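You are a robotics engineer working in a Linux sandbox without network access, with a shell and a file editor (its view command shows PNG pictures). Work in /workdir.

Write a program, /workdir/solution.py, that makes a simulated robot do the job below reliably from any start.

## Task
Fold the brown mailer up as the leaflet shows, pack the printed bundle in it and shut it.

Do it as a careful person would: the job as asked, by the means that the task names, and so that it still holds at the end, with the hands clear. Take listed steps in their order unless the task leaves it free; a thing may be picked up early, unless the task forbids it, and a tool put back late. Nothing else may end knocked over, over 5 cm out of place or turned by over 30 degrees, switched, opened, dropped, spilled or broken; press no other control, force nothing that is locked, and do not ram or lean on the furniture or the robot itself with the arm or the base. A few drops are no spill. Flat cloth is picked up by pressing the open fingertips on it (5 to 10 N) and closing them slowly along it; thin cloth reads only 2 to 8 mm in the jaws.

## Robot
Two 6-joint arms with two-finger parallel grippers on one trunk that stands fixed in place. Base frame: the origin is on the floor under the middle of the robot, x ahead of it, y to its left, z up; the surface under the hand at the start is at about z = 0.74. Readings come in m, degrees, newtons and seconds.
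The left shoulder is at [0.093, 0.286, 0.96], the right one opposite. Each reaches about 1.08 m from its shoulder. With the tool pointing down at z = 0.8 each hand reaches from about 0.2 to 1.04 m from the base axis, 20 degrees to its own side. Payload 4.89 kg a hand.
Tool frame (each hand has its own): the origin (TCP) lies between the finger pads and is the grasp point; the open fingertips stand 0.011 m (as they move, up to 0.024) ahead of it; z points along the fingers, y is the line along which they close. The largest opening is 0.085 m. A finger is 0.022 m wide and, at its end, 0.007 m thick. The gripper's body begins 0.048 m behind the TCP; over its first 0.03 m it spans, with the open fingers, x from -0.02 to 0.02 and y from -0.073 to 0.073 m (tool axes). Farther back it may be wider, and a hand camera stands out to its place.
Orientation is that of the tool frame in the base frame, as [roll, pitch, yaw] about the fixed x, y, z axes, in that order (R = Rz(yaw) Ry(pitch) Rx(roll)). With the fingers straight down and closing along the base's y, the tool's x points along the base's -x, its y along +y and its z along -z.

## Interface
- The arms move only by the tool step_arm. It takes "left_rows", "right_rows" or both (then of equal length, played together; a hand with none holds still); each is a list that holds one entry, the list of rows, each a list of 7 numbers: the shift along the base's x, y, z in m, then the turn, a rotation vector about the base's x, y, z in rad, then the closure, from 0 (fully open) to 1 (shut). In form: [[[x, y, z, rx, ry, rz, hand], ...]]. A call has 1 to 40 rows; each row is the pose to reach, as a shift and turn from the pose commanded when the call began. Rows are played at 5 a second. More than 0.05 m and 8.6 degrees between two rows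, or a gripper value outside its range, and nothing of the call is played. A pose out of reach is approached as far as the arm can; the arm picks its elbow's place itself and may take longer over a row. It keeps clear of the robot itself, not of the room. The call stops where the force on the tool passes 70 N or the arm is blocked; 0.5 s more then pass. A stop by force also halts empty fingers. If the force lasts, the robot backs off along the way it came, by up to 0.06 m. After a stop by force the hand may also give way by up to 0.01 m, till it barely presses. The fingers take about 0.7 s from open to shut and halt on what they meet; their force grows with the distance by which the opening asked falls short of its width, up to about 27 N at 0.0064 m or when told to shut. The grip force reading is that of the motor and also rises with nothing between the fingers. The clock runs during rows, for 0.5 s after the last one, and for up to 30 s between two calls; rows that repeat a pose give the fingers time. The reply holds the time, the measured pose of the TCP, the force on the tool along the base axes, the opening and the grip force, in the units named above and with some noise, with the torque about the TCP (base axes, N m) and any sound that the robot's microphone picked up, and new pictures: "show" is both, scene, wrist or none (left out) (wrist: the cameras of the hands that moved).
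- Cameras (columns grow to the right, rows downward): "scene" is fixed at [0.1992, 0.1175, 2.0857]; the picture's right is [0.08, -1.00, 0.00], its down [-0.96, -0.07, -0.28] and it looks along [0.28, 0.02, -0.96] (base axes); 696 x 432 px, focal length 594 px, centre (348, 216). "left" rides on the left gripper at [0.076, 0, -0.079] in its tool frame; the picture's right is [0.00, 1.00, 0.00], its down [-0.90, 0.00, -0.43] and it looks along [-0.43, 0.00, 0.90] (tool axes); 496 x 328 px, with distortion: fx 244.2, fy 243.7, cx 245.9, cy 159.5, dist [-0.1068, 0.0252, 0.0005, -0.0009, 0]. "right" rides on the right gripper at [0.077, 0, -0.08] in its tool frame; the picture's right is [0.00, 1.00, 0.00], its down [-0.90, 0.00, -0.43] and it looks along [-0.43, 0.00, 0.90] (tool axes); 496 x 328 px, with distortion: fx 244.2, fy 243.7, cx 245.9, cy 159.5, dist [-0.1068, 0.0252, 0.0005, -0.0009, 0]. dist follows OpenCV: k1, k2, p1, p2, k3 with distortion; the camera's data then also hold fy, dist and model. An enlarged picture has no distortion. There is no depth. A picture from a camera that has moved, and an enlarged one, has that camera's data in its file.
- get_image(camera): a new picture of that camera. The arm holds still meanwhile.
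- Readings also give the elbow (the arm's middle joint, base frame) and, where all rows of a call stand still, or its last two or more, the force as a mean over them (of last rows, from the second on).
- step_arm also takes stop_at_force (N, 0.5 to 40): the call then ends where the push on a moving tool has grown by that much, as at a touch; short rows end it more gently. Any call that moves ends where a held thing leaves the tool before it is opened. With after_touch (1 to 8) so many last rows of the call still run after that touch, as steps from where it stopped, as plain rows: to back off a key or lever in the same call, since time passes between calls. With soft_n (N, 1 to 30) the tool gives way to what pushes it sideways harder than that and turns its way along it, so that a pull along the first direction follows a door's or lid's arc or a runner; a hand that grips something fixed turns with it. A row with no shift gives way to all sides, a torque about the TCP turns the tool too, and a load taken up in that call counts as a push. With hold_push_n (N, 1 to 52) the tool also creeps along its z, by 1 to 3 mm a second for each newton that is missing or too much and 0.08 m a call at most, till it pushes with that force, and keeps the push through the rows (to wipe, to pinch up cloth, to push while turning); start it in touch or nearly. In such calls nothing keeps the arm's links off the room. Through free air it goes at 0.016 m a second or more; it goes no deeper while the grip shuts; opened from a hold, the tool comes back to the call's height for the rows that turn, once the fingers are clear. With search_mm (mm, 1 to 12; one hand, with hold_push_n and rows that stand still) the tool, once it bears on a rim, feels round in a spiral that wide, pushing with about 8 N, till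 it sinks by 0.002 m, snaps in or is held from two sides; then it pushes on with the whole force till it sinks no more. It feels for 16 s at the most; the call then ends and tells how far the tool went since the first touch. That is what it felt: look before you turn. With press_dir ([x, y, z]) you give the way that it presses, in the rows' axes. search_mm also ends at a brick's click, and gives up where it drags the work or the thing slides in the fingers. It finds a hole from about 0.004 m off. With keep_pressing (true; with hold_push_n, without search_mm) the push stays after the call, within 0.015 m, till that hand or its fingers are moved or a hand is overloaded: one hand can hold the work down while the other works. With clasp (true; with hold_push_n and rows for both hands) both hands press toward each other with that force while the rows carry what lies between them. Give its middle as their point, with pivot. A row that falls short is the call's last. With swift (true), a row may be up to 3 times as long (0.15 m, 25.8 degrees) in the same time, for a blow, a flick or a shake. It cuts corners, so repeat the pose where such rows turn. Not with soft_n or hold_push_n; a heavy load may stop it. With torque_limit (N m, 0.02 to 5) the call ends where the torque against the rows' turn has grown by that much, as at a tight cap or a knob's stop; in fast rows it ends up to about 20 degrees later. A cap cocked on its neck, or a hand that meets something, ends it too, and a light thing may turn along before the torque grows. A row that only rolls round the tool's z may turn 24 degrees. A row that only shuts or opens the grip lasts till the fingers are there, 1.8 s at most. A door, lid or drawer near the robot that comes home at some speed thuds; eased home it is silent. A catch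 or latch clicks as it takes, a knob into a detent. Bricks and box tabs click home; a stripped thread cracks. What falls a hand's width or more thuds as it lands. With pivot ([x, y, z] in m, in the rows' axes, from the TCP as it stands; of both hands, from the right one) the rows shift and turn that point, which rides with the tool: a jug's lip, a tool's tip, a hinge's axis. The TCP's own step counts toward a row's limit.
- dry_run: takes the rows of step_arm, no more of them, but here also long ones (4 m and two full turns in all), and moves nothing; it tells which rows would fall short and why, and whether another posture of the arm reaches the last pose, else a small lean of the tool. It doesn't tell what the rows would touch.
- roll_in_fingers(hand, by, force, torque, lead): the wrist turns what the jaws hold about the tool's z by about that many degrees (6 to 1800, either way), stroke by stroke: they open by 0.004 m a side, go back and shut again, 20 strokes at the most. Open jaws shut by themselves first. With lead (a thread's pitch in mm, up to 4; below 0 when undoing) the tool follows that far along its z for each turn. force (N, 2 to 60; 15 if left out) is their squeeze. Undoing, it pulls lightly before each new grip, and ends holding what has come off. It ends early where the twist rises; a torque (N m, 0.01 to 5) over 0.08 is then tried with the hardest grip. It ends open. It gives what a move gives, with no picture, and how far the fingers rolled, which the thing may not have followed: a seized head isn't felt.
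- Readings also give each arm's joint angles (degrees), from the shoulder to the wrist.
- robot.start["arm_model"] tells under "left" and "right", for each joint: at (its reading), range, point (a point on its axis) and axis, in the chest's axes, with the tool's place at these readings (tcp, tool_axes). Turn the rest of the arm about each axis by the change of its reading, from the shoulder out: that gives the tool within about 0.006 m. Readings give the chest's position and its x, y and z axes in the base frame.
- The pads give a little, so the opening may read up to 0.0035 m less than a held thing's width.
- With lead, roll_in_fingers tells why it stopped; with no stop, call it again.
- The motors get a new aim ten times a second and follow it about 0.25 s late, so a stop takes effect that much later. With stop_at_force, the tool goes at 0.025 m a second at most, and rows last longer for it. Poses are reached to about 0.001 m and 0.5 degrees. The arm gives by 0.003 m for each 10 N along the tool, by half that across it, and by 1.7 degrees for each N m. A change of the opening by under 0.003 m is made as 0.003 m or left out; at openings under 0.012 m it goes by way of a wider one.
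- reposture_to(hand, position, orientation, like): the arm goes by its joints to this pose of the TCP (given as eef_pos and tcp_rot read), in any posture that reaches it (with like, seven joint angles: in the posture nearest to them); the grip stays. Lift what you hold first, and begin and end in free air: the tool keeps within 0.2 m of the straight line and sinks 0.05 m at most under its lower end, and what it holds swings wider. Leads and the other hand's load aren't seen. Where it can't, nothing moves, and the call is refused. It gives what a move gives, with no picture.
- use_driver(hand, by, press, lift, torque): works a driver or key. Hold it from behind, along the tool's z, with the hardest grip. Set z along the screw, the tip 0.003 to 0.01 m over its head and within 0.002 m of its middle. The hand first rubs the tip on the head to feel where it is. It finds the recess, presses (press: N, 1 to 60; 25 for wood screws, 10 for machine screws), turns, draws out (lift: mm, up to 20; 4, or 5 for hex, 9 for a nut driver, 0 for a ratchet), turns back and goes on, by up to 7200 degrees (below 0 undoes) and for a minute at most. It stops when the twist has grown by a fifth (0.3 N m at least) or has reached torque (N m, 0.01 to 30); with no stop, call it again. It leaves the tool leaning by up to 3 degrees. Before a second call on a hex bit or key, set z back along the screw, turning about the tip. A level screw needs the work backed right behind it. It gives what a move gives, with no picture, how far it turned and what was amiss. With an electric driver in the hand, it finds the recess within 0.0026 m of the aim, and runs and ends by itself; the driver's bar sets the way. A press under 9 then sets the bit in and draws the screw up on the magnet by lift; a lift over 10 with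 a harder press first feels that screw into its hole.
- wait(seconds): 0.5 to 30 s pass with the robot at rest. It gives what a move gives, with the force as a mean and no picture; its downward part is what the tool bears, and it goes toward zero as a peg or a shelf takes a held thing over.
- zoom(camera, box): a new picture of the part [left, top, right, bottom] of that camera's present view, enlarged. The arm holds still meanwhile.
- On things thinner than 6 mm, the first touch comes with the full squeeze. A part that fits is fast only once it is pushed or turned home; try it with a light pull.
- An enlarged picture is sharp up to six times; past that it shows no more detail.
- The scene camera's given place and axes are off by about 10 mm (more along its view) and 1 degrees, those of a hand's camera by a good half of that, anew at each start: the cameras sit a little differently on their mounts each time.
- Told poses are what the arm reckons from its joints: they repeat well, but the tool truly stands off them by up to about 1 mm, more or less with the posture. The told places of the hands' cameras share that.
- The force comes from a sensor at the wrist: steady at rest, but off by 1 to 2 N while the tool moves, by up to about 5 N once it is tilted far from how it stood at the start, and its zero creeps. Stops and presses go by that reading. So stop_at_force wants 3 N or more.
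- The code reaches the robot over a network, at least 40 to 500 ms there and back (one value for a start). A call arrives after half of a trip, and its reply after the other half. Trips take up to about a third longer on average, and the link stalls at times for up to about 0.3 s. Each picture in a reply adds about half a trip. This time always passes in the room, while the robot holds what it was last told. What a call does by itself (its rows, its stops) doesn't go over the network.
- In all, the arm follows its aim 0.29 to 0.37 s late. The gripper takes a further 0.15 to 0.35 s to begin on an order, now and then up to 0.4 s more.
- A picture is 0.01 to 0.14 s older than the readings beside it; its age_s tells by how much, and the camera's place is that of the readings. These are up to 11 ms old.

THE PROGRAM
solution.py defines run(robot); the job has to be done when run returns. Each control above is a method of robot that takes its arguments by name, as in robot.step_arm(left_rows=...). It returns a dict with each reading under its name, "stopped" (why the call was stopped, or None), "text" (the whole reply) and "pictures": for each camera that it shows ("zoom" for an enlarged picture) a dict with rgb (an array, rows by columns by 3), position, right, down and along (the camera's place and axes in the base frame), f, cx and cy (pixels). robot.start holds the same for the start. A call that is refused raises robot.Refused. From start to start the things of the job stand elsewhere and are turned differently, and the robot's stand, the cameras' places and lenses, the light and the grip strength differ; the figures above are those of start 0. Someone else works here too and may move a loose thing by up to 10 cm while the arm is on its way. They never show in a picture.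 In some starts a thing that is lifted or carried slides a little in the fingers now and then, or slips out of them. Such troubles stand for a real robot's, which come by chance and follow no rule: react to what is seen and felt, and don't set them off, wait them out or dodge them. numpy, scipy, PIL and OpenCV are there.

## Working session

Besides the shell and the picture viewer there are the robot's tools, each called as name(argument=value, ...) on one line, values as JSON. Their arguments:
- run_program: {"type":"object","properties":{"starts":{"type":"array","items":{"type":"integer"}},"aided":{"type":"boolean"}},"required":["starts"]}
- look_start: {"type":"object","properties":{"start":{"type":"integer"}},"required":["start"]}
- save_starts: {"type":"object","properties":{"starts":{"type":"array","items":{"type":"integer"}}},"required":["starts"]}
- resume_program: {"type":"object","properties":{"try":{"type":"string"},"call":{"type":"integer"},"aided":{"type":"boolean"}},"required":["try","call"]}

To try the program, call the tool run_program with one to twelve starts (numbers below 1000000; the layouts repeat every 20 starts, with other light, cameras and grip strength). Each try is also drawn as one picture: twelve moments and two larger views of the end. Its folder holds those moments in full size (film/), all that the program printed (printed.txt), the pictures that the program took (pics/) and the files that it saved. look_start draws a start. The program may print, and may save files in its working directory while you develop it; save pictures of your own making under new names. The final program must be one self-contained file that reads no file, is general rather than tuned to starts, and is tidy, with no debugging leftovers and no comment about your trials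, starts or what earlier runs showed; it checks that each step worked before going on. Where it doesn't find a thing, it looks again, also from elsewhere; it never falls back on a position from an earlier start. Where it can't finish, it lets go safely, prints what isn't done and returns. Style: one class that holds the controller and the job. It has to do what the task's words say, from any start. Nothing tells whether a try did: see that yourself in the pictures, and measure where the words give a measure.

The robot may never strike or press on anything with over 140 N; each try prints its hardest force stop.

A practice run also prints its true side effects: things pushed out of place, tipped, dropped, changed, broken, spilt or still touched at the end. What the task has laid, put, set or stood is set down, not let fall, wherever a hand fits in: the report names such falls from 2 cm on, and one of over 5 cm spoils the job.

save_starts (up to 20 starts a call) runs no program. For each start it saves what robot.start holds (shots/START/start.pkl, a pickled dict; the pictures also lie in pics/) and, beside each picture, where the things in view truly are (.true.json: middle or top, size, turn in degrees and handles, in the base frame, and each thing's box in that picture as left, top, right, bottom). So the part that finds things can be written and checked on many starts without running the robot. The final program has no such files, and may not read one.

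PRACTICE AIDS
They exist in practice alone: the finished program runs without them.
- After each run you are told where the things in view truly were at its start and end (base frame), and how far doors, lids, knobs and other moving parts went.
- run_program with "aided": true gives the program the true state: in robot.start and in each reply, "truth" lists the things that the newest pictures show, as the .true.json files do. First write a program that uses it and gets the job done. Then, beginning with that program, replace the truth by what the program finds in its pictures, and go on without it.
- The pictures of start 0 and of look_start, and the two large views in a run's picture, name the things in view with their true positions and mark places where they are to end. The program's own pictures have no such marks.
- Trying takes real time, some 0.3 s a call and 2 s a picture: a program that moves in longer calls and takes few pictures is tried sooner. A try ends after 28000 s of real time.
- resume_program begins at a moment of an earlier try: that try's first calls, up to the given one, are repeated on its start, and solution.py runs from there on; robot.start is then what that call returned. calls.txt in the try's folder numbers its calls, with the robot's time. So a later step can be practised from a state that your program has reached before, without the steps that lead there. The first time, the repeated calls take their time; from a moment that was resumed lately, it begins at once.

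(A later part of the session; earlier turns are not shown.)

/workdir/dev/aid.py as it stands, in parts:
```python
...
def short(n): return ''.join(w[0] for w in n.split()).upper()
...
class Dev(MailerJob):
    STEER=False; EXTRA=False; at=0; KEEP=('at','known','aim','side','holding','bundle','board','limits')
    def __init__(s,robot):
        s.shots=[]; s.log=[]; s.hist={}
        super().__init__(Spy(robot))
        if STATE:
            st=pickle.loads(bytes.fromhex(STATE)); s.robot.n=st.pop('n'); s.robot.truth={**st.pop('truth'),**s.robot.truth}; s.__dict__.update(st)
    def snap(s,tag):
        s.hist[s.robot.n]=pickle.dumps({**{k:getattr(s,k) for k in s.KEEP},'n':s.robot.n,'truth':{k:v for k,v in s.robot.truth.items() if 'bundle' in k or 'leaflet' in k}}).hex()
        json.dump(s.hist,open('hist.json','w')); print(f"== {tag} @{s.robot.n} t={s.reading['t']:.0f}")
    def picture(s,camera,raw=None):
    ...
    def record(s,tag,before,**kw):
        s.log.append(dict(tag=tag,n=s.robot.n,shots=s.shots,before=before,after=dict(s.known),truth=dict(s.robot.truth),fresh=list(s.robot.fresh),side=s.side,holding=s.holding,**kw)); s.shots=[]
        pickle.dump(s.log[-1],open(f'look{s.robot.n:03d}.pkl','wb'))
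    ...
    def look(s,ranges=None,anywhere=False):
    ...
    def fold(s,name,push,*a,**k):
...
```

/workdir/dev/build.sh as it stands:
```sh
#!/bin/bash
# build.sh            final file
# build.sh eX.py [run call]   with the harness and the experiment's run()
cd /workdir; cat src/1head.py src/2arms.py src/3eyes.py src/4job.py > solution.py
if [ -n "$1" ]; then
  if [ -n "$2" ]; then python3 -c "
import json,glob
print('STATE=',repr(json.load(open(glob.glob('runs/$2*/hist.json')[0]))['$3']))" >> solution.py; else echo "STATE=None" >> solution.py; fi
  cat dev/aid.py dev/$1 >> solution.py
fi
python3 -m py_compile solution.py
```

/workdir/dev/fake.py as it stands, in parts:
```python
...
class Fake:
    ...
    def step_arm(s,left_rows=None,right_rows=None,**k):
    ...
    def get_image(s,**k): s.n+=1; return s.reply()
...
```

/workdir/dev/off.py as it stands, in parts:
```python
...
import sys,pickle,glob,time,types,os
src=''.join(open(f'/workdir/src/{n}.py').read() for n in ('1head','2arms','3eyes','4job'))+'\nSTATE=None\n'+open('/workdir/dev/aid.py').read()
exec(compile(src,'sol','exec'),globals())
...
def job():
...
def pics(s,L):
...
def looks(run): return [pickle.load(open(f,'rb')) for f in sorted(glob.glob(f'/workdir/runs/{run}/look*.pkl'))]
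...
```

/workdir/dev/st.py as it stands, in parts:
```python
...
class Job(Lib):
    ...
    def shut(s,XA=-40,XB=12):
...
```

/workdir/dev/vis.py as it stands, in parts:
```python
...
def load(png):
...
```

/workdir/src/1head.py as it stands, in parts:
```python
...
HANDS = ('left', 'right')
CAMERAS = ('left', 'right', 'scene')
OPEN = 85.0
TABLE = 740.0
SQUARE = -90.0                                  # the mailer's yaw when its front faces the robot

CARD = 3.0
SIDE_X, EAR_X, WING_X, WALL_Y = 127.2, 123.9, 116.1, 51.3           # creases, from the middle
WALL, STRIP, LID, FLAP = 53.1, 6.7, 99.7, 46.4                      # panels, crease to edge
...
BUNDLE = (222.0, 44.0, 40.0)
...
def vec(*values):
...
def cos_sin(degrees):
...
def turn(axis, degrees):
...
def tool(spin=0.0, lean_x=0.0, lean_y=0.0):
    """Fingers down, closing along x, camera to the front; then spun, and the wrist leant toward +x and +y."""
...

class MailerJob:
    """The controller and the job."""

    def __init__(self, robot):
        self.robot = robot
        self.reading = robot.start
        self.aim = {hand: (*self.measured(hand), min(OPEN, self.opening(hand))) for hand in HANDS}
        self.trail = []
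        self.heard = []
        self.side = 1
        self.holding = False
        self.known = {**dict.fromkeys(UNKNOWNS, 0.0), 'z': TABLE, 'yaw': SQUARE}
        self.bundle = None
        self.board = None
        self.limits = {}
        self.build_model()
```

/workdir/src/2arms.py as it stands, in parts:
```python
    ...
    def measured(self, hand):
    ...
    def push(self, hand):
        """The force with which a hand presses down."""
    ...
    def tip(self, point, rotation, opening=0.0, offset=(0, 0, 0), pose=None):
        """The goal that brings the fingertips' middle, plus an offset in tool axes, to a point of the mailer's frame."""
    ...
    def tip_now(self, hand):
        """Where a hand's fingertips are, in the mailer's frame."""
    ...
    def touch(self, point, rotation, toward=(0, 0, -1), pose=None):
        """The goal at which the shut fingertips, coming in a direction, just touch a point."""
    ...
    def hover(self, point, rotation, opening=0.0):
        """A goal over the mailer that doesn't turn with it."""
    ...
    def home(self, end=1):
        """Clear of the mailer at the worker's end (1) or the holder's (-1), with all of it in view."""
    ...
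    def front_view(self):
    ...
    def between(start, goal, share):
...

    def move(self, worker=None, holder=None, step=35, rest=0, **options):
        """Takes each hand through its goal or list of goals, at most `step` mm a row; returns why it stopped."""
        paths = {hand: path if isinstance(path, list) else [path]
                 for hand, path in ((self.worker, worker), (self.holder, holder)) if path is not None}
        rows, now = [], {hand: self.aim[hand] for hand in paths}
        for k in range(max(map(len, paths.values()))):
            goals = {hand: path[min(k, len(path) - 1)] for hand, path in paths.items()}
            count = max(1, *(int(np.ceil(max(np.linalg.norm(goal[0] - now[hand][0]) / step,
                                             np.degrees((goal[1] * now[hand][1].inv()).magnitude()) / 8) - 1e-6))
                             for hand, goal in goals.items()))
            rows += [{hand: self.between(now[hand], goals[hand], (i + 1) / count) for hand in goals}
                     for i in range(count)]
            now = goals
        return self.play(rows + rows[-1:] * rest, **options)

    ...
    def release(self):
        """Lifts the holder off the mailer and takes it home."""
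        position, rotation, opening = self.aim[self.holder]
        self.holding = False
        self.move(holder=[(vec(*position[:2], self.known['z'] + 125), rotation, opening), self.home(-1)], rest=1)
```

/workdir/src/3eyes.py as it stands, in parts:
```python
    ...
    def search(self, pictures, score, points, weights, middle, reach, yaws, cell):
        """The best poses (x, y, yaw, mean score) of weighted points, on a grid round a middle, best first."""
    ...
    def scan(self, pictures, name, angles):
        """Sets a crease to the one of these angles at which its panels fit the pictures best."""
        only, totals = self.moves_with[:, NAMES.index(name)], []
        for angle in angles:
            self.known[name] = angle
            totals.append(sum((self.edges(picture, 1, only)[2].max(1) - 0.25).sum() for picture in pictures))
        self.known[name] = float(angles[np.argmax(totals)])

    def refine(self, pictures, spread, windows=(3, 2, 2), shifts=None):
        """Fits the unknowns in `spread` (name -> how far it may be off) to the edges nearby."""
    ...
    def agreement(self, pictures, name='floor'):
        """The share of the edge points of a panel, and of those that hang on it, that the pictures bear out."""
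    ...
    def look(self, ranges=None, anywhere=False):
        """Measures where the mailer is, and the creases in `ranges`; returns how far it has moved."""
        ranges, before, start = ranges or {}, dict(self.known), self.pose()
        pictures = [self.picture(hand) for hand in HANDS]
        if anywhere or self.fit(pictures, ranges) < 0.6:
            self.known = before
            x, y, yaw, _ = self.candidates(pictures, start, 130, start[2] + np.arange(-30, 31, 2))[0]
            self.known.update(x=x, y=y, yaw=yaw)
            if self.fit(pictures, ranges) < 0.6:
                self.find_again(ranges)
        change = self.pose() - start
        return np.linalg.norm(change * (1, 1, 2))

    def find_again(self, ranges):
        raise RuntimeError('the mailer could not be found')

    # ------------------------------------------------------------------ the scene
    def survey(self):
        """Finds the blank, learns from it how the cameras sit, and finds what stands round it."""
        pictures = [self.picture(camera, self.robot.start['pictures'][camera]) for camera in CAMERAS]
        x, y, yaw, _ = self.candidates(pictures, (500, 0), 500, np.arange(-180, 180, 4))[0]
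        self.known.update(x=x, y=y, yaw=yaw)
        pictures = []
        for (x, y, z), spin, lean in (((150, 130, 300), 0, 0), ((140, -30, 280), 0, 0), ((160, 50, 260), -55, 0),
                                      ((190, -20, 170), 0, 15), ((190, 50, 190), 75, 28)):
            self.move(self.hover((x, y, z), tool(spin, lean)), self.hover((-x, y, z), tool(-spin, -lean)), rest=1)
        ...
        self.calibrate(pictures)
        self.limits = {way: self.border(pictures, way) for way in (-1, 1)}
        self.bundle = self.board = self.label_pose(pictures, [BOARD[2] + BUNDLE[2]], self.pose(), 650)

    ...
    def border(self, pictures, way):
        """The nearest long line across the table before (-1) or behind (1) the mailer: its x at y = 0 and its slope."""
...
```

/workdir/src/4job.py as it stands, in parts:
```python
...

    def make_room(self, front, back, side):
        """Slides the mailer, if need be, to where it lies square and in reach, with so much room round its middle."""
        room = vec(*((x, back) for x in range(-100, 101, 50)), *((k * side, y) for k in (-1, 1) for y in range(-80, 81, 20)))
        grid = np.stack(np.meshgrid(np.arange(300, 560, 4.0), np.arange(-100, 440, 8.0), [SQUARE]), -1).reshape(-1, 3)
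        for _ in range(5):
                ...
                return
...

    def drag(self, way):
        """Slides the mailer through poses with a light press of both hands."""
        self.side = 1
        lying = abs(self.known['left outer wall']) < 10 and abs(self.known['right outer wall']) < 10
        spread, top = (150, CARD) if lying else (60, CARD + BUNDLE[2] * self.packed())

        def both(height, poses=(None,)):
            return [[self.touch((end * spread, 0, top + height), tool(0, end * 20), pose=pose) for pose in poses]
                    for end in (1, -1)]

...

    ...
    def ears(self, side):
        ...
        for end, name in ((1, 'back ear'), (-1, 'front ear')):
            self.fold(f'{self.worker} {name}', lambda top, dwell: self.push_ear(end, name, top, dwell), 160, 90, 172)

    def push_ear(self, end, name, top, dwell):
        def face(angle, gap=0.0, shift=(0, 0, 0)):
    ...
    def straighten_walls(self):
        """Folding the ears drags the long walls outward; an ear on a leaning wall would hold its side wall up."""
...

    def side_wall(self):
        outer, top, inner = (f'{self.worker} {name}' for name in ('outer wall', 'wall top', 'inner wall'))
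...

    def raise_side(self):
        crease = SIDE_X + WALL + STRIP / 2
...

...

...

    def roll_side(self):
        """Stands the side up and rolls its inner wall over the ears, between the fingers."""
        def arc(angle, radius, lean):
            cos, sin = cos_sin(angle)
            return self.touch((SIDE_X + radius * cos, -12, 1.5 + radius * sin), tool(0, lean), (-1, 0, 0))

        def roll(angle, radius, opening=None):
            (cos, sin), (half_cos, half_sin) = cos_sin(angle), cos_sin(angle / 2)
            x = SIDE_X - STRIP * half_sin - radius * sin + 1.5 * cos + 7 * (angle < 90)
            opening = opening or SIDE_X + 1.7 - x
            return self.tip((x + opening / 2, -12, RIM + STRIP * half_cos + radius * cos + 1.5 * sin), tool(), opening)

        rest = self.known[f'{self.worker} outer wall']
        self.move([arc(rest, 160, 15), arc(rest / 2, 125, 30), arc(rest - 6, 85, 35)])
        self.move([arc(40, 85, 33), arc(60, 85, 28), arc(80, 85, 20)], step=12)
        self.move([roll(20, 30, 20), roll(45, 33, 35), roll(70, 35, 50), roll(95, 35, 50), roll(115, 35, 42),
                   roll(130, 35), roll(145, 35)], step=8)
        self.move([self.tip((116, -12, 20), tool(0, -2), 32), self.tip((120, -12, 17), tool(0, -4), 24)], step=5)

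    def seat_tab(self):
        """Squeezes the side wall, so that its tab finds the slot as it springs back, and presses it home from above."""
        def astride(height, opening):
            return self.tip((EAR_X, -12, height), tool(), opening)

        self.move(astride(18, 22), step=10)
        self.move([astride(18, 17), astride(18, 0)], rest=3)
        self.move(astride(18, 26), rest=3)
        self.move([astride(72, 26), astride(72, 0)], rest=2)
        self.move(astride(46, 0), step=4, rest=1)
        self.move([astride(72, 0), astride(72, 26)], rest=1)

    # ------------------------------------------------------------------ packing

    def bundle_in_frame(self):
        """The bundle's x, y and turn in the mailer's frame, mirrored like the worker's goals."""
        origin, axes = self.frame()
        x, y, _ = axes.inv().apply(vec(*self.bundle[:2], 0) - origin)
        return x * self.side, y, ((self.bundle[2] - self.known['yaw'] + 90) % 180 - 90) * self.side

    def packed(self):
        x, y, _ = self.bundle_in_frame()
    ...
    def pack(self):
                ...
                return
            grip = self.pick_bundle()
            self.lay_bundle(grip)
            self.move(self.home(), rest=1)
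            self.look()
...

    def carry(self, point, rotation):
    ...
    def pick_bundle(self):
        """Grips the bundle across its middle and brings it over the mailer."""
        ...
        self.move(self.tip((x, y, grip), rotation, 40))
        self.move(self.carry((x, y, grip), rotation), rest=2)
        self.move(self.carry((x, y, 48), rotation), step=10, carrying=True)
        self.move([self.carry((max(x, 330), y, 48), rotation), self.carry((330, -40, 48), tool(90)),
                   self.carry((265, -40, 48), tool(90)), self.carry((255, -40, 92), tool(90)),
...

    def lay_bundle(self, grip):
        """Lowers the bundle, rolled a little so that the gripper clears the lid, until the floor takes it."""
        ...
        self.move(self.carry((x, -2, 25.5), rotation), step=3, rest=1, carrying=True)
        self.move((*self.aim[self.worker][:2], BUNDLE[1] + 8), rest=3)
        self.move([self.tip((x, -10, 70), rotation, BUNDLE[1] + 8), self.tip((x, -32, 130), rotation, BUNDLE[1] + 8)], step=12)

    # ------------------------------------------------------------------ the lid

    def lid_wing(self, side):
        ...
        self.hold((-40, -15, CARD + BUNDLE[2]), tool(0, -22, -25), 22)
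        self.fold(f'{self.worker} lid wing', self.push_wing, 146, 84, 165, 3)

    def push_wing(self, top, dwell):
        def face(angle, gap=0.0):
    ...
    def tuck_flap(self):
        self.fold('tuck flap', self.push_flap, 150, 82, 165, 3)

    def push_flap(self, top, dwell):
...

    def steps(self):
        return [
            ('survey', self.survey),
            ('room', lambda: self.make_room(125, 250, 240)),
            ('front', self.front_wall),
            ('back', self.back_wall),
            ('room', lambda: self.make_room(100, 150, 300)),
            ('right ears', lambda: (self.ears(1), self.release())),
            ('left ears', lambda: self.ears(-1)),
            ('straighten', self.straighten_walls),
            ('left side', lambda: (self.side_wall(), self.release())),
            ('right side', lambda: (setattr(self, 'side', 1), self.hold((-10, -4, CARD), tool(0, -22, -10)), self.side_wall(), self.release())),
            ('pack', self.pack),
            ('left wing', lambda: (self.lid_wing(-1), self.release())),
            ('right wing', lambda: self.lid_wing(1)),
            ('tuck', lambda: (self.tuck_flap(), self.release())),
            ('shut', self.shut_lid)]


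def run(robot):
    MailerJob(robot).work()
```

```bash
cd /workdir && tail -22 runs/055_start0/printed.txt | cut -c1-220; sed -n 195,250p runs/055_start0/calls.txt | awk '{printf "%s:%s ",$1,$2}'; grep -n "def side\|def latch\|def roll\|def seat" -A22 dev/st.py | head -70
```

```text
 @132 LFE -14/-13 LBE -17/-15 
 @138 LFE -14/-13 LBE -15/-15 
 LBE to 160+10s
 @146 LBE 89/88 
 LFE to 160+10s
 @154 LFE 92/92 
== left ears @154 t=362
 @156 FW 81/83 BW 83/84 
 @164 FW 86/88 BW 90/89 
== straighten @164 t=388
 @178 LOW 35/34 
   *[189] heard: click
 @193 LOW 80/90!! 
== left side @194 t=453
 @250 RIW 85/51!! 
FAIL 250 RuntimeError('the right side wall did not lock') ['side_wall']
195:455.0 196:455.2 197:455.6 198:457.6 199:459.4 200:460.5 201:460.7 202:461.1 203:465.1 204:468.2 205:470.1 206:471.5 207:473.4 208:474.4 209:475.7 210:477.4 211:479.8 212:483.1 213:486.8 214:490.2 215:490.5 216:490.9 217:494.0 218:496.5 219:501.1 220:502.6 221:504.6 222:506.0 223:507.2 224:509.3 225:511.7 226:515.1 227:516.4 228:518.8 229:520.7 230:522.9 231:525.4 232:528.3 233:531.1 234:533.6 235:535.7 236:537.8 237:540.2 238:542.9 239:545.7 240:548.2 241:550.3 242:552.3 243:554.6 244:557.1 245:559.7 246:562.1 247:564.0 248:565.9 249:566.1 250:566.5 71:    def side_up(s):
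72-        f=s.lifter(90,183.6,flip=True)
73-        s.go(right=[s.P((230,-10,110),tool(0),60),f(62,70,0,6)])
74-        E,z0=s.pry('right',f,52.4,8,6)
75-        def edge(a,h,l,i=3.5): c,n=cs(a); lc,ls=cs(l); return f((E-i)*c-h*ls,z0+(E-i)*n-h*lc,l)
76-        s.go(right=[edge(*k) for k in ((14,6,8),(22,6,15),(32,8,22),(45,12,32),(52,20,45))],step=6); s.st('52','r')
77-        def arc(a,r,l): c,n=cs(a); return f(r*c-56.4,1.5+r*n,l)
78-        s.go(right=[arc(*k) for k in ((14,76,50),(25,72,50),(45,70,48),(70,70,45))],step=8); s.st('70','r')
79-        s.go(right=[arc(50,70,48),arc(25,72,50),arc(15,120,45),arc(30,160,20)],step=15); s.st('off','')
80:    def side_roll(s):
81-        def arc(a,r,l): c,n=cs(a); return s.touch((127.2+r*c,0,1.5+r*n),tool(0,l),(-1,0,0))
82-        s.go(right=[arc(28,160,15),arc(14,125,30),arc(22,85,35)])
83-        s.go(right=[arc(40,85,33),arc(60,85,28),arc(80,85,20)],step=12,show='wrist'); s.st('80','r')
84:        def roll(p,sl,w=None):
85-            c,n=cs(p); hc,hn=cs(p/2); x=127.2-6.7*hn-sl*n-1.5*-c; z=54.6+6.7*hc+sl*c+1.5*n
86-            if p<90: x+=7
87-            w=128.9-x if w is None else w
88-            return s.P((x+w/2,0,z),tool(),w)
89-        s.go(right=[roll(*k) for k in ((20,30,20),(45,33,35),(70,35,50),(95,35,50),(115,35,42),(130,35),(145,35))],step=8); s.st('145','r')
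90-        s.seat()
91:    def seat(s):
92-        def inner(x,z,w,l): return s.P((x,0,z),tool(0,l),w,off=(0,-w/2*np.sign(tool().apply([0,1,0])[0]),0))
93-        s.go(right=[inner(*k) for k in ((100,20,32,-2),(108,16,24,-4))],step=5); s.st('165','r')
94-        s.go(right=[inner(*k) for k in ((115,15,18,-6),(119,14,15,-6),(124,14,15,-6))],step=3,rest=1); s.st('in','r')
95-        s.go(right=inner(124,5,15,-6),step=3,rest=1); s.st('down','r')
96-        s.go(right=[inner(115,5,20,-4),inner(108,8,32,0)],step=8); s.st('open','r')
97-        s.go(right=[inner(108,70,32,0),s.P((123.9,0,70),tool(),0)],rest=2); s.st('up','r')
98-        s.go(right=s.P((123.9,0,48),tool(),0),step=5,rest=2); s.st('press','r')
99-        s.go(right=s.P((123.9,0,90),tool(),0)); s.st('off','r')
100-    def nudge(s):
101-        R=tool(0,15)
102-        s.go(right=[s.P((90,-90,130),R,0),s.P((90,-85,42),R,0)])
103-        s.go(right=s.P((90,-60,42),R,0),step=6,rest=1); s.st('front','r')
104-        s.go(right=[s.P((90,-85,42),R,0),s.P((130,-85,130),R,0),s.P((200,0,230),R,0),s.P((170,125,230),R,0),s.P((80,125,180),R,0)])
105-        s.go(right=s.P((80,52,180),R,0),step=10,rest=1); s.st('back','r')
106-        s.go(right=[s.P((80,110,180),R,0),s.P((170,110,230),R,0),s.P((220,0,200),R,0)]); s.st('off','')
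107-    def pack(s,roll=10,yb=-2):
108-        b=s.truth['printed bundle']; c=s.R.inv().apply(V(*b['centre'])*1000-s.o); yaw=s.R.as_euler('xyz',degrees=True)[2]
109-        G=tool((b['yaw']-yaw+90+5)%180-5)
110-        s.go(right=[s.P((200,-10,170),tool(45),70),s.P((c[0],c[1],120),G,70),s.P((c[0],c[1],60),G,70)],show='wrist')
111-        s.go(right=s.P((c[0],c[1],26),G,70),step=12); s.go(right=s.P((c[0],c[1],26),G,40)); s.go(right=(*s.cmd['right'][:2],0),rest=2); s.st('grip','r')
112-        w=s.r['right_width']*1000
113-        def at(p,R): return (s.P(p,R,w)[0],s.R*R,0)
```

```bash
cd /workdir && ls runs/055_start0/look* | tail -4; python3 - <<'E'
import pickle,json,glob
st=pickle.loads(bytes.fromhex(json.load(open('runs/055_start0/hist.json'))['194']))
L=pickle.load(open('runs/055_start0/look220.pkl','rb')) if glob.glob('runs/055_start0/look220.pkl') else pickle.load(open('runs/055_start0/look216.pkl','rb'))
st['known']=L['after']; st['side']=1; st['n']=225
h=json.load(open('runs/055_start0/hist.json')); h['225']=pickle.dumps(st).hex(); json.dump(h,open('runs/055_start0/hist.json','w'))
E
cat > dev/e2.py <<'E'
def run(robot):
    s=Dev(robot); s.STEER=True; self=s; s.side=1
    s.V='ROW RWT RIW'
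    s.picture('right'); s.picture('left')
    def astride(height, opening, x=EAR_X):
        return self.tip((x, -12, height), tool(), opening)
    s.aim['right']=astride(18,0)
    try:
        for h,x in ((18,123.9),(21,123.9),(24,123.9),(27,123.9),(18,123.9)):
            s.move(astride(h,0,x),rest=2)
        s.move(astride(18,26),rest=3)
    except Exception as e: print(e)
E
dev/build.sh e2.py 055_start0 225
```

```text
runs/055_start0/look197.pkl
runs/055_start0/look202.pkl
runs/055_start0/look216.pkl
runs/055_start0/look250.pkl
```

resume_program(try="055_start0", call=225, aided=true)

```text
start 0: the program ran to its end; ended at 523 s after 8 calls; force stops 0; side effects: pk box is still touched; picture: runs/059_start0/film.png
truly, at the start (base frame, m): brown mailer middle [0.491, 0.186, 0.741], turned -111.0 degrees; printed bundle middle [0.544, -0.158, 0.766], turned 76.0 degrees; brown mailer inside top [0.495, 0.185, 0.743], turned -111.0 degrees; bundle board middle [0.544, -0.158, 0.743], turned -14.0 degrees; brown mailer right lid wing middle [0.586, 0.004, 0.741], turned to 0.0 degrees (shut 90.0, open 0.0); brown mailer right back ear middle [0.509, 0.022, 0.741], turned to 0.0 degrees (shut 90.0, open 0.0); brown mailer right inner wall middle [0.413, -0.012, 0.741], turned to 0.0 degrees (shut 90.0, open 0.0); brown mailer right wall top middle [0.424, 0.015, 0.741], turned to 0.0 degrees (shut 90.0, open 0.0); brown mailer right outer wall middle [0.435, 0.043, 0.741], turned to -0.0 degrees (shut 90.0, open 0.0); brown mailer left front ear middle [0.473, 0.35, 0.741], turned to -0.0 degrees (shut 90.0, open 0.0); brown mailer left wall top middle [0.558, 0.357, 0.741], turned to 0.0 degrees (shut 90.0, open 0.0); brown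 mailer left inner wall middle [0.569, 0.384, 0.741], turned to 0.0 degrees (shut 90.0, open 0.0); brown mailer left outer wall middle [0.547, 0.33, 0.741], turned to -0.0 degrees (shut 90.0, open 0.0); brown mailer left back ear middle [0.616, 0.294, 0.741], turned to 0.0 degrees (shut 90.0, open 0.0); brown mailer lid middle [0.635, 0.13, 0.741], turned to -0.0 degrees (shut 90.0, open 0.0); brown mailer right front ear middle [0.366, 0.078, 0.741], turned to -0.0 degrees (shut 90.0, open 0.0)
truly, at the end (base frame, m): brown mailer middle [0.475, 0.288, 0.741], turned -89.0 degrees; printed bundle middle [0.544, -0.158, 0.766], turned 76.0 degrees; brown mailer inside top [0.479, 0.288, 0.743], turned -89.0 degrees; brown mailer right inner wall middle [0.476, 0.167, 0.771], turned to 103.8 degrees (shut 90.0, open 0.0); brown mailer right outer wall middle [0.476, 0.16, 0.768], turned to 89.7 degrees (shut 90.0, open 0.0); brown mailer right wall top middle [0.476, 0.163, 0.795], turned to 75.2 degrees (shut 90.0, open 0.0); brown mailer right front ear middle [0.446, 0.163, 0.767], turned to 89.5 degrees (shut 90.0, open 0.0); brown mailer back wall middle [0.527, 0.288, 0.768], turned to 88.7 degrees (shut 90.0, open 0.0); brown mailer front wall middle [0.423, 0.287, 0.768], turned to 88.4 degrees (shut 90.0, open 0.0); brown mailer right lid wing middle [0.529, 0.153, 0.845], turned to 1.2 degrees (shut 90.0, open 0.0); brown mailer lid middle [0.528, 0.288, 0.844], turned to 1.2 degrees (shut 90.0, open 0.0); brown mailer left inner wall middle [0.474, 0.408, 0.768], turned to 84.5 degrees (shut 90.0, open 0.0); brown mailer left lid wing middle [0.526, 0.423, 0.845], turned to 0.7 degrees (shut 90.0, open 0.0); brown mailer tuck flap middle [0.527, 0.288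, 0.917], turned to 1.2 degrees (shut 90.0, open 0.0); bundle board middle [0.544, -0.158, 0.743], turned -14.0 degrees; mailer leaflet middle [0.879, 0.208, 0.873], turned -102.0 degrees
truly, parts that move: brown mailer right lid wing turns from 90 (shut) to 0 (open) degrees: 0 at the start, 0 to 1.3 on the way, 1.2 at the end; brown mailer right back ear turns from 90 (shut) to 0 (open) degrees: 0 at the start, 0 to 89.7 on the way, 89.3 at the end; brown mailer right inner wall turns from 90 (shut) to 0 (open) degrees: 0 at the start, -17.3 to 110.5 on the way, 103.8 at the end; brown mailer right wall top turns from 90 (shut) to 0 (open) degrees: 0 at the start, -13.3 to 98.6 on the way, 75.2 at the end; brown mailer right outer wall turns from 90 (shut) to 0 (open) degrees: -0 at the start, -0 to 90.4 on the way, 89.7 at the end; brown mailer left front ear turns from 90 (shut) to 0 (open) degrees: -0 at the start, -0 to -0 on the way, -0 at the end; brown mailer left wall top turns from 90 (shut) to 0 (open) degrees: 0 at the start, 0 to 94.8 on the way, 94.7 at the end; brown mailer left inner wall turns from 90 (shut) to 0 (open) degrees: 0 at the start, 0 to 84.5 on the way, 84.5 at the end
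  228 [126.7 -12.5  16.8] w9.2 W[5 -3 1] H[-3 -7 35] ROW 90.4 RWT 69.6 RIW 110.4 [3.4 0.5 0.2]
  229 [126.7 -12.5  16.8] w9.2 W[6 -1 -4] H[-3 -7 35] ROW 90.4 RWT 69.7 RIW 110.4 [3.4 0.5 0.2]
  230 [126.7 -12.4  16.8] w9.2 W[5 0 -10] H[-3 -8 36] ROW 90.4 RWT 69.7 RIW 110.4 [3.4 0.5 0.2]
  231 [126.7 -12.3  16.8] w9.2 W[2 2 -17] H[-3 -8 36] ROW 90.4 RWT 69.6 RIW 110.5 [3.4 0.5 0.2]
  232 [126.8 -12.3  16.8] w9.2 W[7 -3 2] H[-3 -7 35] ROW 90.4 RWT 69.6 RIW 110.4 [3.4 0.5 0.2]
  233 [124.2 -12.   16.9] w26.0 W[-1 0 -1] H[-3 -7 35] ROW 89.7 RWT 75.2 RIW 103.8 [ 3.4  1.2 -0. ]
```

```bash
cd /workdir
python3 - <<'E'
import re
def sub(f,a,b,cnt=1):
    s=open(f).read(); assert s.count(a)>=1,(f,a); open(f,'w').write(s.replace(a,b,cnt))
A='src/2arms.py'; J='src/4job.py'; Y='src/3eyes.py'
s=open(A).read()
i=s.index('    def move(self'); 
s=s[:i]+'''    def move(self, worker=None, holder=None, step=35, rest=0):
        """Takes each hand through its goal or list of goals, at most `step` mm a row, then rests for some rows."""
        paths = {hand: path if isinstance(path, list) else [path]
                 for hand, path in ((self.worker, worker), (self.holder, holder)) if path is not None}
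        rows, now = [], {hand: self.aim[hand] for hand in paths}
        for k in range(max(map(len, paths.values()))):
            goals = {hand: path[min(k, len(path) - 1)] for hand, path in paths.items()}
            count = max(1, *(int(np.ceil(max(np.linalg.norm(goal[0] - now[hand][0]) / step,
                                             np.degrees((goal[1] * now[hand][1].inv()).magnitude()) / 8) - 1e-6))
                             for hand, goal in goals.items()))
            rows += [{hand: self.between(now[hand], goals[hand], (i + 1) / count) for hand in goals}
                     for i in range(count)]
            now = goals
        self.play(rows + rows[-1:] * rest)

    def play(self, rows):
        """Plays rows, each a goal for one or both hands."""
        while rows:
            batch, before = rows[:40], dict(self.aim)
            lists = {f'{hand}_rows': [[self.row(before[hand], goals[hand]) for goals in batch]] for hand in batch[0]}
            reply = self.note(self.robot.step_arm(show='none', **lists))
            stopped = reply['stopped'] or next((key for key in reply if 'out of reach' in key), None)
            if not stopped:
                self.aim.update(batch[-1])
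                rows = rows[40:]
                continue
            row = re.search(r'row (\\d+)', stopped)
            rows = [{**before, **goals} for goals in rows[int(row.group(1)) - 1 if row else 0:]]
            self.aim = {hand: (*self.measured(hand), rows[0][hand][2]) for hand in HANDS}
            if self.carrying or 'left the tool' not in stopped:
                raise Fault(f'an arm was stopped ({stopped})')
            # Card that slid out from between the fingers is no fault. The stop has eased both hands.
            rows.insert(0, {hand: self.between(self.aim[hand], rows[0][hand], 0.5) for hand in HANDS})

    @staticmethod
    def row(start, goal):
        return [*map(float, (goal[0] - start[0]) / 1000), *map(float, (goal[1] * start[1].inv()).as_rotvec()),
                float(np.clip(1 - goal[2] / OPEN, 0, 1))]

    def note(self, reply):
        self.reading = reply
        self.heard += re.findall(r'heard: (.*)', reply['text'])
        return reply

    def wait(self, seconds):
        self.note(self.robot.wait(seconds=seconds))

    def raised(self, hand, by):
        position, rotation, opening = self.aim[hand]
        return position + (0, 0, by), rotation, opening

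    def hold(self, point, rotation, newtons=33, ranges=None):
        """Holds the mailer down at a point, and checks before and after that it still lies there."""
        self.move(holder=self.touch(vec(*point) + (0, 0, 85), rotation), rest=1)
        if self.look(ranges) > 20:
            raise Fault('the mailer has been moved')
        self.press(point, rotation, newtons)
        if self.look(ranges) > 10:
            raise Fault('the mailer has been moved')

    def press(self, point, rotation, newtons, approach=()):
        """Presses the holder's fingertips on a point of the mailer."""
        self.move(holder=[*approach, self.touch(vec(*point) + (0, 0, 8), rotation)], step=20)
        depth, free = 0, self.push(self.holder)
        for _ in range(4):
            depth += (newtons - self.push(self.holder) + free) / STIFFNESS
            self.move(holder=self.touch(vec(*point) - (0, 0, depth), rotation), step=4)
            if free > 8 or self.push(self.holder) < free + 4:
                raise Fault('the holding hand did not land on the mailer as expected')
            if abs(self.push(self.holder) - free - newtons) < 4:
                break

    def release(self):
        """Lifts the holder off the mailer and takes it home."""
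        self.move(holder=[self.raised(self.holder, 125 - self.tip_now(self.holder)[2]), self.home(-1)], rest=1)

    def retreat(self):
        """Sets down what is carried, lets go, and draws both hands back along their fingers and home."""
        if self.carrying:
            self.set_down()
        for role, hand, end in (('worker', self.worker, 1), ('holder', self.holder, -1)):
            (position, rotation), home = self.measured(hand), self.home(end)
            if np.linalg.norm(position - home[0]) > 30:
                opening = self.opening(hand)
                opening = min(OPEN, opening + 12) if opening > 1.5 else 0.0
                back = position - rotation.apply([0, 0, 45])
                above = vec(*back[:2], max(back[2], self.known['z'] + 230))
                self.move(**{role: (position, rotation, opening)}, rest=3)
                self.move(**{role: [(back, rotation, opening), (above, rotation, opening), home]}, step=20, rest=1)
'''
s=s.replace("        self.trail = []\n","").replace("        self.holding = False\n","        self.carrying = False\n")
s=s.replace('''class MailerJob:''','''class MailerJob:''')
open(A,'w').write(s)
sub('src/1head.py',"SQUARE = -90.0 ","STIFFNESS = 3.0                                 # of an arm along its tool, N per mm\nSQUARE = -90.0 ")
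for f in (J,Y):
    s=open(f).read().replace('RuntimeError','Fault'); open(f,'w').write(s)
s=open(A).read().replace('Fault','RuntimeError'); open(A,'w').write(s)
for f in (J,Y):
    s=open(f).read().replace('Fault','RuntimeError'); open(f,'w').write(s)

s=open(J).read()
i=s.index('    def side_wall(self):'); j=s.index('    def raise_side(self):')
s=s[:i]+'''    def side_wall(self, side):
        self.side = side
        outer, top, inner = self.side_creases()
        self.hold((-10, -4, CARD), tool(0, -22, -10))
        for _ in range(3):
            if self.known[outer] + self.known[top] > 15:
                break
            self.raise_side()
            self.move(self.front_view(), rest=1)
            self.look({outer: (0, 60), top: (-4, 40)})
        self.move(holder=self.raised(self.holder, (self.push(self.holder) - 16) / STIFFNESS))
        for _ in range(3):
            self.heard = []
            if self.known[outer] < 75:
                self.roll_side()
            self.seat_tab()
            if 'click' in self.heard:
                self.known.update({outer: 89.5, top: 94, inner: 85, 'front wall': 88.5, 'back wall': 88.5,
                                   f'{self.worker} front ear': 89.5, f'{self.worker} back ear': 89.5})
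                self.move([self.raised(self.worker, 50), self.home()], rest=1)
                self.release()
                return
            self.look_at_side()
        raise RuntimeError(f'the {self.worker} side wall did not lock')

    def side_creases(self):
        return [f'{self.worker} {name}' for name in ('outer wall', 'wall top', 'inner wall')]

    def look_at_side(self):
        """Tells whether the worker's side lies open, has sprung back as a hook or stands rolled up."""
        outer, top, inner = self.side_creases()
        self.move(self.front_view(), rest=1)
        pictures, fits = [self.picture(hand) for hand in HANDS], []
        for curl in (0, 15, 30, 40, 50, 60, 89.5):
            self.known.update({top: curl, inner: curl})
            fits.append((self.scan(pictures, outer, np.arange(0, 70, 2.0) if curl < 89 else [89.5]), self.known[outer], curl))
        _, self.known[outer], self.known[top] = max(fits)
        self.known[inner] = self.known[top]

'''+s[j:]
i=s.index('    def roll_side(self):'); j=s.index('    # ------------------------------------------------------------------ packing')
s=s[:i]+'''    def roll_side(self):
        """Stands the side up and rolls its inner wall over the ears, between the fingers."""
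        def arc(angle, radius, lean):
            cos, sin = cos_sin(angle)
            return self.touch((SIDE_X + radius * cos, -12, 1.5 + radius * sin), tool(0, lean), (-1, 0, 0))

        def roll(angle, radius, opening=None, outer=90):
            (cos, sin), (half_cos, half_sin) = cos_sin(angle), cos_sin(angle / 2)
            x, _, z = turn('y', 90 - outer).apply([1.5 * cos - STRIP * half_sin - radius * sin, 0,
                                                   WALL + STRIP * half_cos + radius * cos + 1.5 * sin])
            x += 7 * (angle + outer < 180)
            opening = opening or 1.7 - x
            return self.tip((SIDE_X + x + opening / 2, -12, 1.5 + z), tool(), opening)

        rest, top, inner = (self.known[name] for name in self.side_creases())
        if top + inner < 70:
            self.move([arc(rest, 160, 15), arc(rest / 2, 125, 30), arc(rest - 6, 85, 35)])
            self.move([arc(40, 85, 33), arc(60, 85, 28), arc(80, 85, 20)], step=12)
            self.move([roll(20, 30, 20), roll(45, 33, 35), roll(70, 35, 50), roll(95, 35, 50), roll(115, 35, 42)], step=8)
        else:
            self.move([self.tip((235, -12, 110), tool(), 50), roll(top + inner, 35, 50, rest - 20)])
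            self.move([roll(top + inner + 10, 35, 50, outer) for outer in np.linspace(rest - 10, 90, 8)], step=8)
        self.move([roll(130, 35), roll(145, 35)], step=8)
        self.move([self.tip((116, -12, 20), tool(0, -2), 32), self.tip((120, -12, 17), tool(0, -4), 24)], step=5)

    def seat_tab(self):
        """Squeezes the side wall, so that its tab finds the slot as it springs back, and presses it home from above."""
        def astride(height, opening, x=EAR_X):
            return self.tip((x, -12, height), tool(), opening)

        self.move([astride(90, 24, 120)] * (self.tip_now(self.worker)[2] > 60) + [astride(17, 24, 120)], step=15)
        for height in (17, 17, 20, 23, 26):
            self.move(astride(height, 0, 121), rest=3)
            if self.opening(self.worker) < 3 * CARD + 1.5:
                break
        self.move(astride(18, 0))
        self.move(astride(18, 26), rest=3)
        self.move([astride(72, 26), astride(72, 0)], rest=2)
        self.move(astride(46, 0), step=4, rest=1)
        self.move(astride(72, 0))

'''+s[j:]
s=s.replace(', carrying=True','')
s=s.replace('''            grip = self.pick_bundle()
            self.lay_bundle(grip)
''','''            self.pick_bundle()
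            self.lay_bundle()
''').replace('def lay_bundle(self, grip)','def lay_bundle(self)')
s=s.replace('''        self.move(self.carry((x, y, grip), rotation), rest=2)
''','''        self.move(self.carry((x, y, grip), rotation), rest=2)
        self.carrying = True
''').replace('''        self.move((*self.aim[self.worker][:2], BUNDLE[1] + 8), rest=3)
''','''        self.carrying = False
        self.move((*self.aim[self.worker][:2], BUNDLE[1] + 8), rest=3)
''')
s=s.replace('''            ('left side', lambda: (self.side_wall(), self.release())),
            ('right side', lambda: (setattr(self, 'side', 1), self.hold((-10, -4, CARD), tool(0, -22, -10)), self.side_wall(), self.release())),
''','''            ('left side', lambda: self.side_wall(-1)),
            ('right side', lambda: self.side_wall(1)),
''').replace("('straighten', self.straighten_walls),","('straighten', lambda: (self.straighten_walls(), self.release())),")
open(J,'w').write(s)
sub(Y,'''        self.known[name] = float(angles[np.argmax(totals)])
''','''        self.known[name] = float(angles[np.argmax(totals)])
        return max(totals)
''')
sub(Y,'fit the pictures best."""','fit the pictures best; returns how well."""')
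s=open('dev/aid.py').read().replace("'holding',","").replace("holding=s.holding,","").replace("s.__dict__.update(st)","st.pop('holding',0); s.__dict__.update(st)"); open('dev/aid.py','w').write(s)
E
cat > dev/t.py <<'E'
import sys; sys.path.insert(0,'/workdir/dev')
from off import *
for run,ns in (('055_start0',(178,193,216,250)),):
  for L in looks(run):
    if L['n'] in ns:
        s=job(); s.known=dict(L['after']); s.side=L['side']; P=pics(s,L)
        outer,top,inner=s.side_creases(); fits=[]
        for curl in (0, 15, 30, 40, 50, 60, 89.5):
            s.known.update({top: curl, inner: curl})
            fits.append((round(s.scan(P, outer, np.arange(0, 70, 2.0) if curl < 89 else [89.5]),1), s.known[outer], curl))
        print(L['n'],[(n,L['truth'][n]['now']) for n in (outer,top,inner)],[tuple(map(float,f)) for f in fits])
E
python3 dev/t.py
```

```text
178 [('left outer wall', 33.6), ('left wall top', 1.4), ('left inner wall', -0.3)] [(19.799999237060547, 34.0, 0.0), (4.699999809265137, 26.0, 15.0), (-0.6000000238418579, 28.0, 30.0), (-0.5, 36.0, 40.0), (2.799999952316284, 36.0, 50.0), (4.0, 32.0, 60.0), (-3.0999999046325684, 89.5, 89.5)]
193 [('left outer wall', 89.5), ('left wall top', 94.9), ('left inner wall', 84.4)] [(3.9000000953674316, 68.0, 0.0), (1.7999999523162842, 68.0, 15.0), (4.0, 68.0, 30.0), (-3.200000047683716, 68.0, 40.0), (-0.20000000298023224, 68.0, 50.0), (-1.100000023841858, 48.0, 60.0), (24.700000762939453, 89.5, 89.5)]
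216 [('right outer wall', 75.8), ('right wall top', -1.2), ('right inner wall', -4.1)] [(19.600000381469727, 32.0, 0.0), (6.900000095367432, 24.0, 15.0), (1.899999976158142, 28.0, 30.0), (-0.800000011920929, 24.0, 40.0), (1.2000000476837158, 36.0, 50.0), (2.5, 32.0, 60.0), (3.4000000953674316, 89.5, 89.5)]
250 [('right outer wall', 13.0), ('right wall top', 55.5), ('right inner wall', 51.3)] [(0.4000000059604645, 66.0, 0.0), (4.300000190734863, 38.0, 15.0), (13.399999618530273, 22.0, 30.0), (5.699999809265137, 22.0, 40.0), (9.300000190734863, 14.0, 50.0), (11.399999618530273, 18.0, 60.0), (2.0, 89.5, 89.5)]
```

```bash
cd /workdir && python3 - <<'E'
def sub(f,a,b,cnt=1):
    s=open(f).read(); assert s.count(a)>=1,(f,a); open(f,'w').write(s.replace(a,b,cnt))
A='src/2arms.py'; J='src/4job.py'; Y='src/3eyes.py'
sub(A,"self.heard = []","self.heard = ''")
sub(A,"self.heard += re.findall(r'heard: (.*)', reply['text'])","self.heard += ' '.join(re.findall(r'heard: .*', reply['text']))")
sub(A,"        self.carrying = False\n","        self.carrying = None                    # while the bundle is held, the goal at which it was taken\n")
sub(J,"self.heard = []","self.heard = ''")
sub(J,"for curl in (0, 15, 30, 40, 50, 60, 89.5):","for curl in (*range(0, 66, 4), 89.5):")
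sub(J,'''            if 'click' in self.heard:
                self.known.update({outer: 89.5, top: 94, inner: 85, 'front wall': 88.5, 'back wall': 88.5,
                                   f'{self.worker} front ear': 89.5, f'{self.worker} back ear': 89.5})
                self.move([self.raised(self.worker, 50), self.home()], rest=1)
                self.release()
                return
            self.look_at_side()
        raise RuntimeError(f'the {self.worker} side wall did not lock')
''','''            self.look_at_side('click' in self.heard)
            if 'click' in self.heard:
                break
        if self.known[outer] < 75:
            raise RuntimeError(f'the {self.worker} side wall does not stay up')
        self.known.update({'front wall': 88.5, 'back wall': 88.5, f'{self.worker} front ear': 89.5, f'{self.worker} back ear': 89.5})
        self.move(self.home())
        self.release()
''')
sub(J,'''    def look_at_side(self):
        """Tells whether the worker's side lies open, has sprung back as a hook or stands rolled up."""
        outer, top, inner = self.side_creases()
        self.move(self.front_view(), rest=1)
        pictures, fits = [self.picture(hand) for hand in HANDS], []
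        for curl in (*range(0, 66, 4), 89.5):
            self.known.update({top: curl, inner: curl})
            fits.append((self.scan(pictures, outer, np.arange(0, 70, 2.0) if curl < 89 else [89.5]), self.known[outer], curl))
        _, self.known[outer], self.known[top] = max(fits)
        self.known[inner] = self.known[top]
''','''    def look_at_side(self, locked=False):
        """Tells whether the worker's side lies open, has sprung back as a hook or stands rolled up."""
        creases, shapes = self.side_creases(), [(89.5, 94, 85)]
        self.move([self.raised(self.worker, 50), self.front_view()], rest=1)
        if not locked:
            pictures, fits = [self.picture(hand) for hand in HANDS], []
            for shape in shapes + [(0, curl, curl) for curl in range(0, 66, 4)]:
                self.known.update(zip(creases, shape))
                score = self.scan(pictures, creases[0], [shape[0]] if shape[0] else np.arange(0, 70, 2.0))
                fits.append((score, [self.known[name] for name in creases]))
            shapes = [max(fits)[1]]
        self.known.update(zip(creases, shapes[0]))
''')
sub(J,'''        self.hold((-10, -4, CARD), tool(0, -22, -10))
        for _ in range(3):
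            if self.known[outer] + self.known[top] > 15:
''','''        self.hold((-10, -4, CARD), tool(0, -22, -10))
        if self.known[f'{self.holder} outer wall'] < 75:
            self.straighten_walls()
        if self.known[outer] > 5:
            self.look_at_side()
        for _ in range(3):
            if self.known[outer] + self.known[top] > 15:
''')
sub(J,"160, 90, 172)\n","160, 90, 172)\n        self.release()\n")
sub(J,"146, 84, 165, 3)\n","146, 84, 165, 3)\n        self.release()\n")
sub(J,'''        self.fold('tuck flap', self.push_flap, 150, 82, 165, 3)
''','''        self.side = 1
        self.hold((-40, -15, CARD + BUNDLE[2]), tool(0, -22, -25), 22)
        self.fold('tuck flap', self.push_flap, 150, 82, 165, 3)
        self.release()
''')
sub(J,"        self.carrying = True\n","        self.carrying = self.aim[self.worker]\n")
sub(J,"        self.carrying = False\n","        self.carrying = None\n")
sub(J,'''    # ------------------------------------------------------------------ the lid
''','''    def set_down(self):
        """Takes the bundle, if it is still in the hand, back to where it was taken."""
        (position, rotation, _), self.carrying = self.carrying, None
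        if self.opening(self.worker) > BUNDLE[1] - 10:
            self.move([self.raised(self.worker, 95 - self.tip_now(self.worker)[2]),
                       (position + (0, 0, 70), rotation, 0.0), (position + (0, 0, 1), rotation, 0.0)], step=15)

    # ------------------------------------------------------------------ the lid
''')
s=open(J).read(); i=s.index('    def steps(self):')
s=s[:i]+'''    def steps(self):
        """What is to be done, how, and the creases that an interruption leaves uncertain."""
        return [
            ('find the blank and the bundle', self.survey, []),
            ('make room for the long walls', self.make_room, []),
            ('fold the front wall up', self.front_wall, ['front wall']),
            ('fold the back wall up', self.back_wall, ['back wall']),
            ('make room for the side walls', self.make_room, []),
            ('fold the right ears in', lambda: self.ears(1), ['right front ear', 'right back ear']),
            ('fold the left ears in', lambda: self.ears(-1), ['left front ear', 'left back ear']),
            ('lock the left side wall', lambda: self.side_wall(-1), ['left outer wall']),
            ('lock the right side wall', lambda: self.side_wall(1), ['right outer wall']),
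            ('pack the bundle', self.pack, []),
            ('fold the left lid wing', lambda: self.lid_wing(-1), ['left lid wing']),
            ('fold the right lid wing', lambda: self.lid_wing(1), ['right lid wing']),
            ('fold the tuck flap', self.tuck_flap, ['tuck flap']),
            ('shut the lid', self.shut_lid, ['lid'])]

    def attempt(self, step, creases):
        """Does a step; after a fault, draws back, finds the mailer again and goes on from how it then stands."""
        for tries in range(4):
            try:
                if tries:
                    self.retreat()
                    if self.limits:
                        self.find_again({name: (0, 110) for name in creases})
                        self.make_room()
                step()
                return True
            except (RuntimeError, self.robot.Refused) as fault:
                print(f'Interrupted: {fault}')
        return False

    def work(self):
        steps = self.steps()
        for number, (_, step, creases) in enumerate(steps):
            if not self.attempt(step, creases):
                with contextlib.suppress(RuntimeError, self.robot.Refused):
                    self.retreat()
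                print('Not done: ' + '; '.join(what for what, _, _ in steps[number:]) + '.')
                return
        print('The mailer is folded, packed and shut.')


def run(robot):
    MailerJob(robot).work()
'''
open(J,'w').write(s)
sub('src/1head.py','import re\n','import contextlib\nimport re\n')
sub(J,'''    def make_room(self, front, back, side):
        """Slides the mailer, if need be, to where it lies square and in reach, with so much room round its middle."""
''','''    def make_room(self):
        """Slides the mailer, if need be, to where it lies square and in reach, with room for the hands round it."""
        front, back, side = (125, 250, 240) if self.known['back wall'] < 70 else (100, 150, 300)
''')
sub(J,'''        spread, top = (150, CARD) if lying else (60, CARD + BUNDLE[2] * self.packed())

        def both(height, poses=(None,)):
            return [[self.touch((end * spread, 0, top + height), tool(0, end * 20), pose=pose) for pose in poses]
''','''        x, y, top, lean = (150, 0, CARD, 0) if lying else (60, -12, CARD + BUNDLE[2], -25) if self.packed() else (60, -4, CARD, -10)

        def both(height, poses=(None,)):
            return [[self.touch((end * x, y, top + height), tool(0, end * 20, lean), pose=pose) for pose in poses]
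''')
sub(Y,'''                self.find_again(ranges)
''','''                self.known = before
                raise RuntimeError('the mailer is not to be seen where it was')
''')
sub(Y,"            self.known = before\n            x, y","            self.known = dict(before)\n            x, y")
sub(Y,'''        raise RuntimeError('the mailer could not be found')
''','''        """Looks for the mailer from one place after another."""
        for (x, y, z), spin, lean in (((200, 10, 200), 75, 25), ((190, -40, 280), 0, 10), ((170, 60, 330), -40, 0)):
            self.move(self.hover((x, y, z), tool(spin, lean)), self.hover((-x, y, z), tool(-spin, -lean)), rest=1)
            with contextlib.suppress(RuntimeError):
                self.look(ranges, anywhere=True)
                self.move(self.home(), self.home(-1), rest=1)
                return
        raise RuntimeError('the mailer could not be found')
''')
sub(Y,'''        self.limits = {way: self.border(pictures, way) for way in (-1, 1)}
''','''        if self.agreement(pictures) < 0.6:
            raise RuntimeError('the blank is not to be seen clearly')
        self.limits = {way: self.border(pictures, way) for way in (-1, 1)}
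''')
E
cat > dev/e1.py <<'E'
def run(robot):
    s=Dev(robot); s.STEER=STEER; s.at=getattr(s,'at',0) if AT is None else AT
    for k,(n,st,cr) in list(enumerate(s.steps()))[s.at:UPTO]:
        if not s.attempt(st,cr):
            print('FAIL',s.robot.n,n); [robot.get_image(camera=c) for c in CAMERAS]; return
        s.at=k+1; s.snap(n)
E
sed -i 's|  cat dev/aid.py dev/\$1 >> solution.py|  echo "AT=${AT:-None}; UPTO=${UPTO:-None}; STEER=${STEER:-True}" >> solution.py; cat dev/aid.py dev/$1 >> solution.py|' dev/build.sh
python3 - <<'E'
s=open('/workdir/dev/aid.py').read()
s+='''    def look_at_side(s,locked=False):
        before=dict(s.known); s.robot.fresh={}; s.shots=[]; super().look_at_side(locked)
        if not locked:
            s.record('side',before); T=s.robot.fresh
            print(f' @{s.robot.n} side',*[f"{short(n)} {s.known[n]:.0f}/{T.get(n,{}).get('now',-99):.0f}" for n in s.side_creases()])
'''
open('/workdir/dev/aid.py','w').write(s)
E
AT=8 dev/build.sh e1.py 055_start0 194
```

```text
Traceback (most recent call last):
  File "<stdin>", line 4, in <module>
  File "<stdin>", line 2, in sub
AssertionError: ('src/2arms.py', 'self.heard = []')
```

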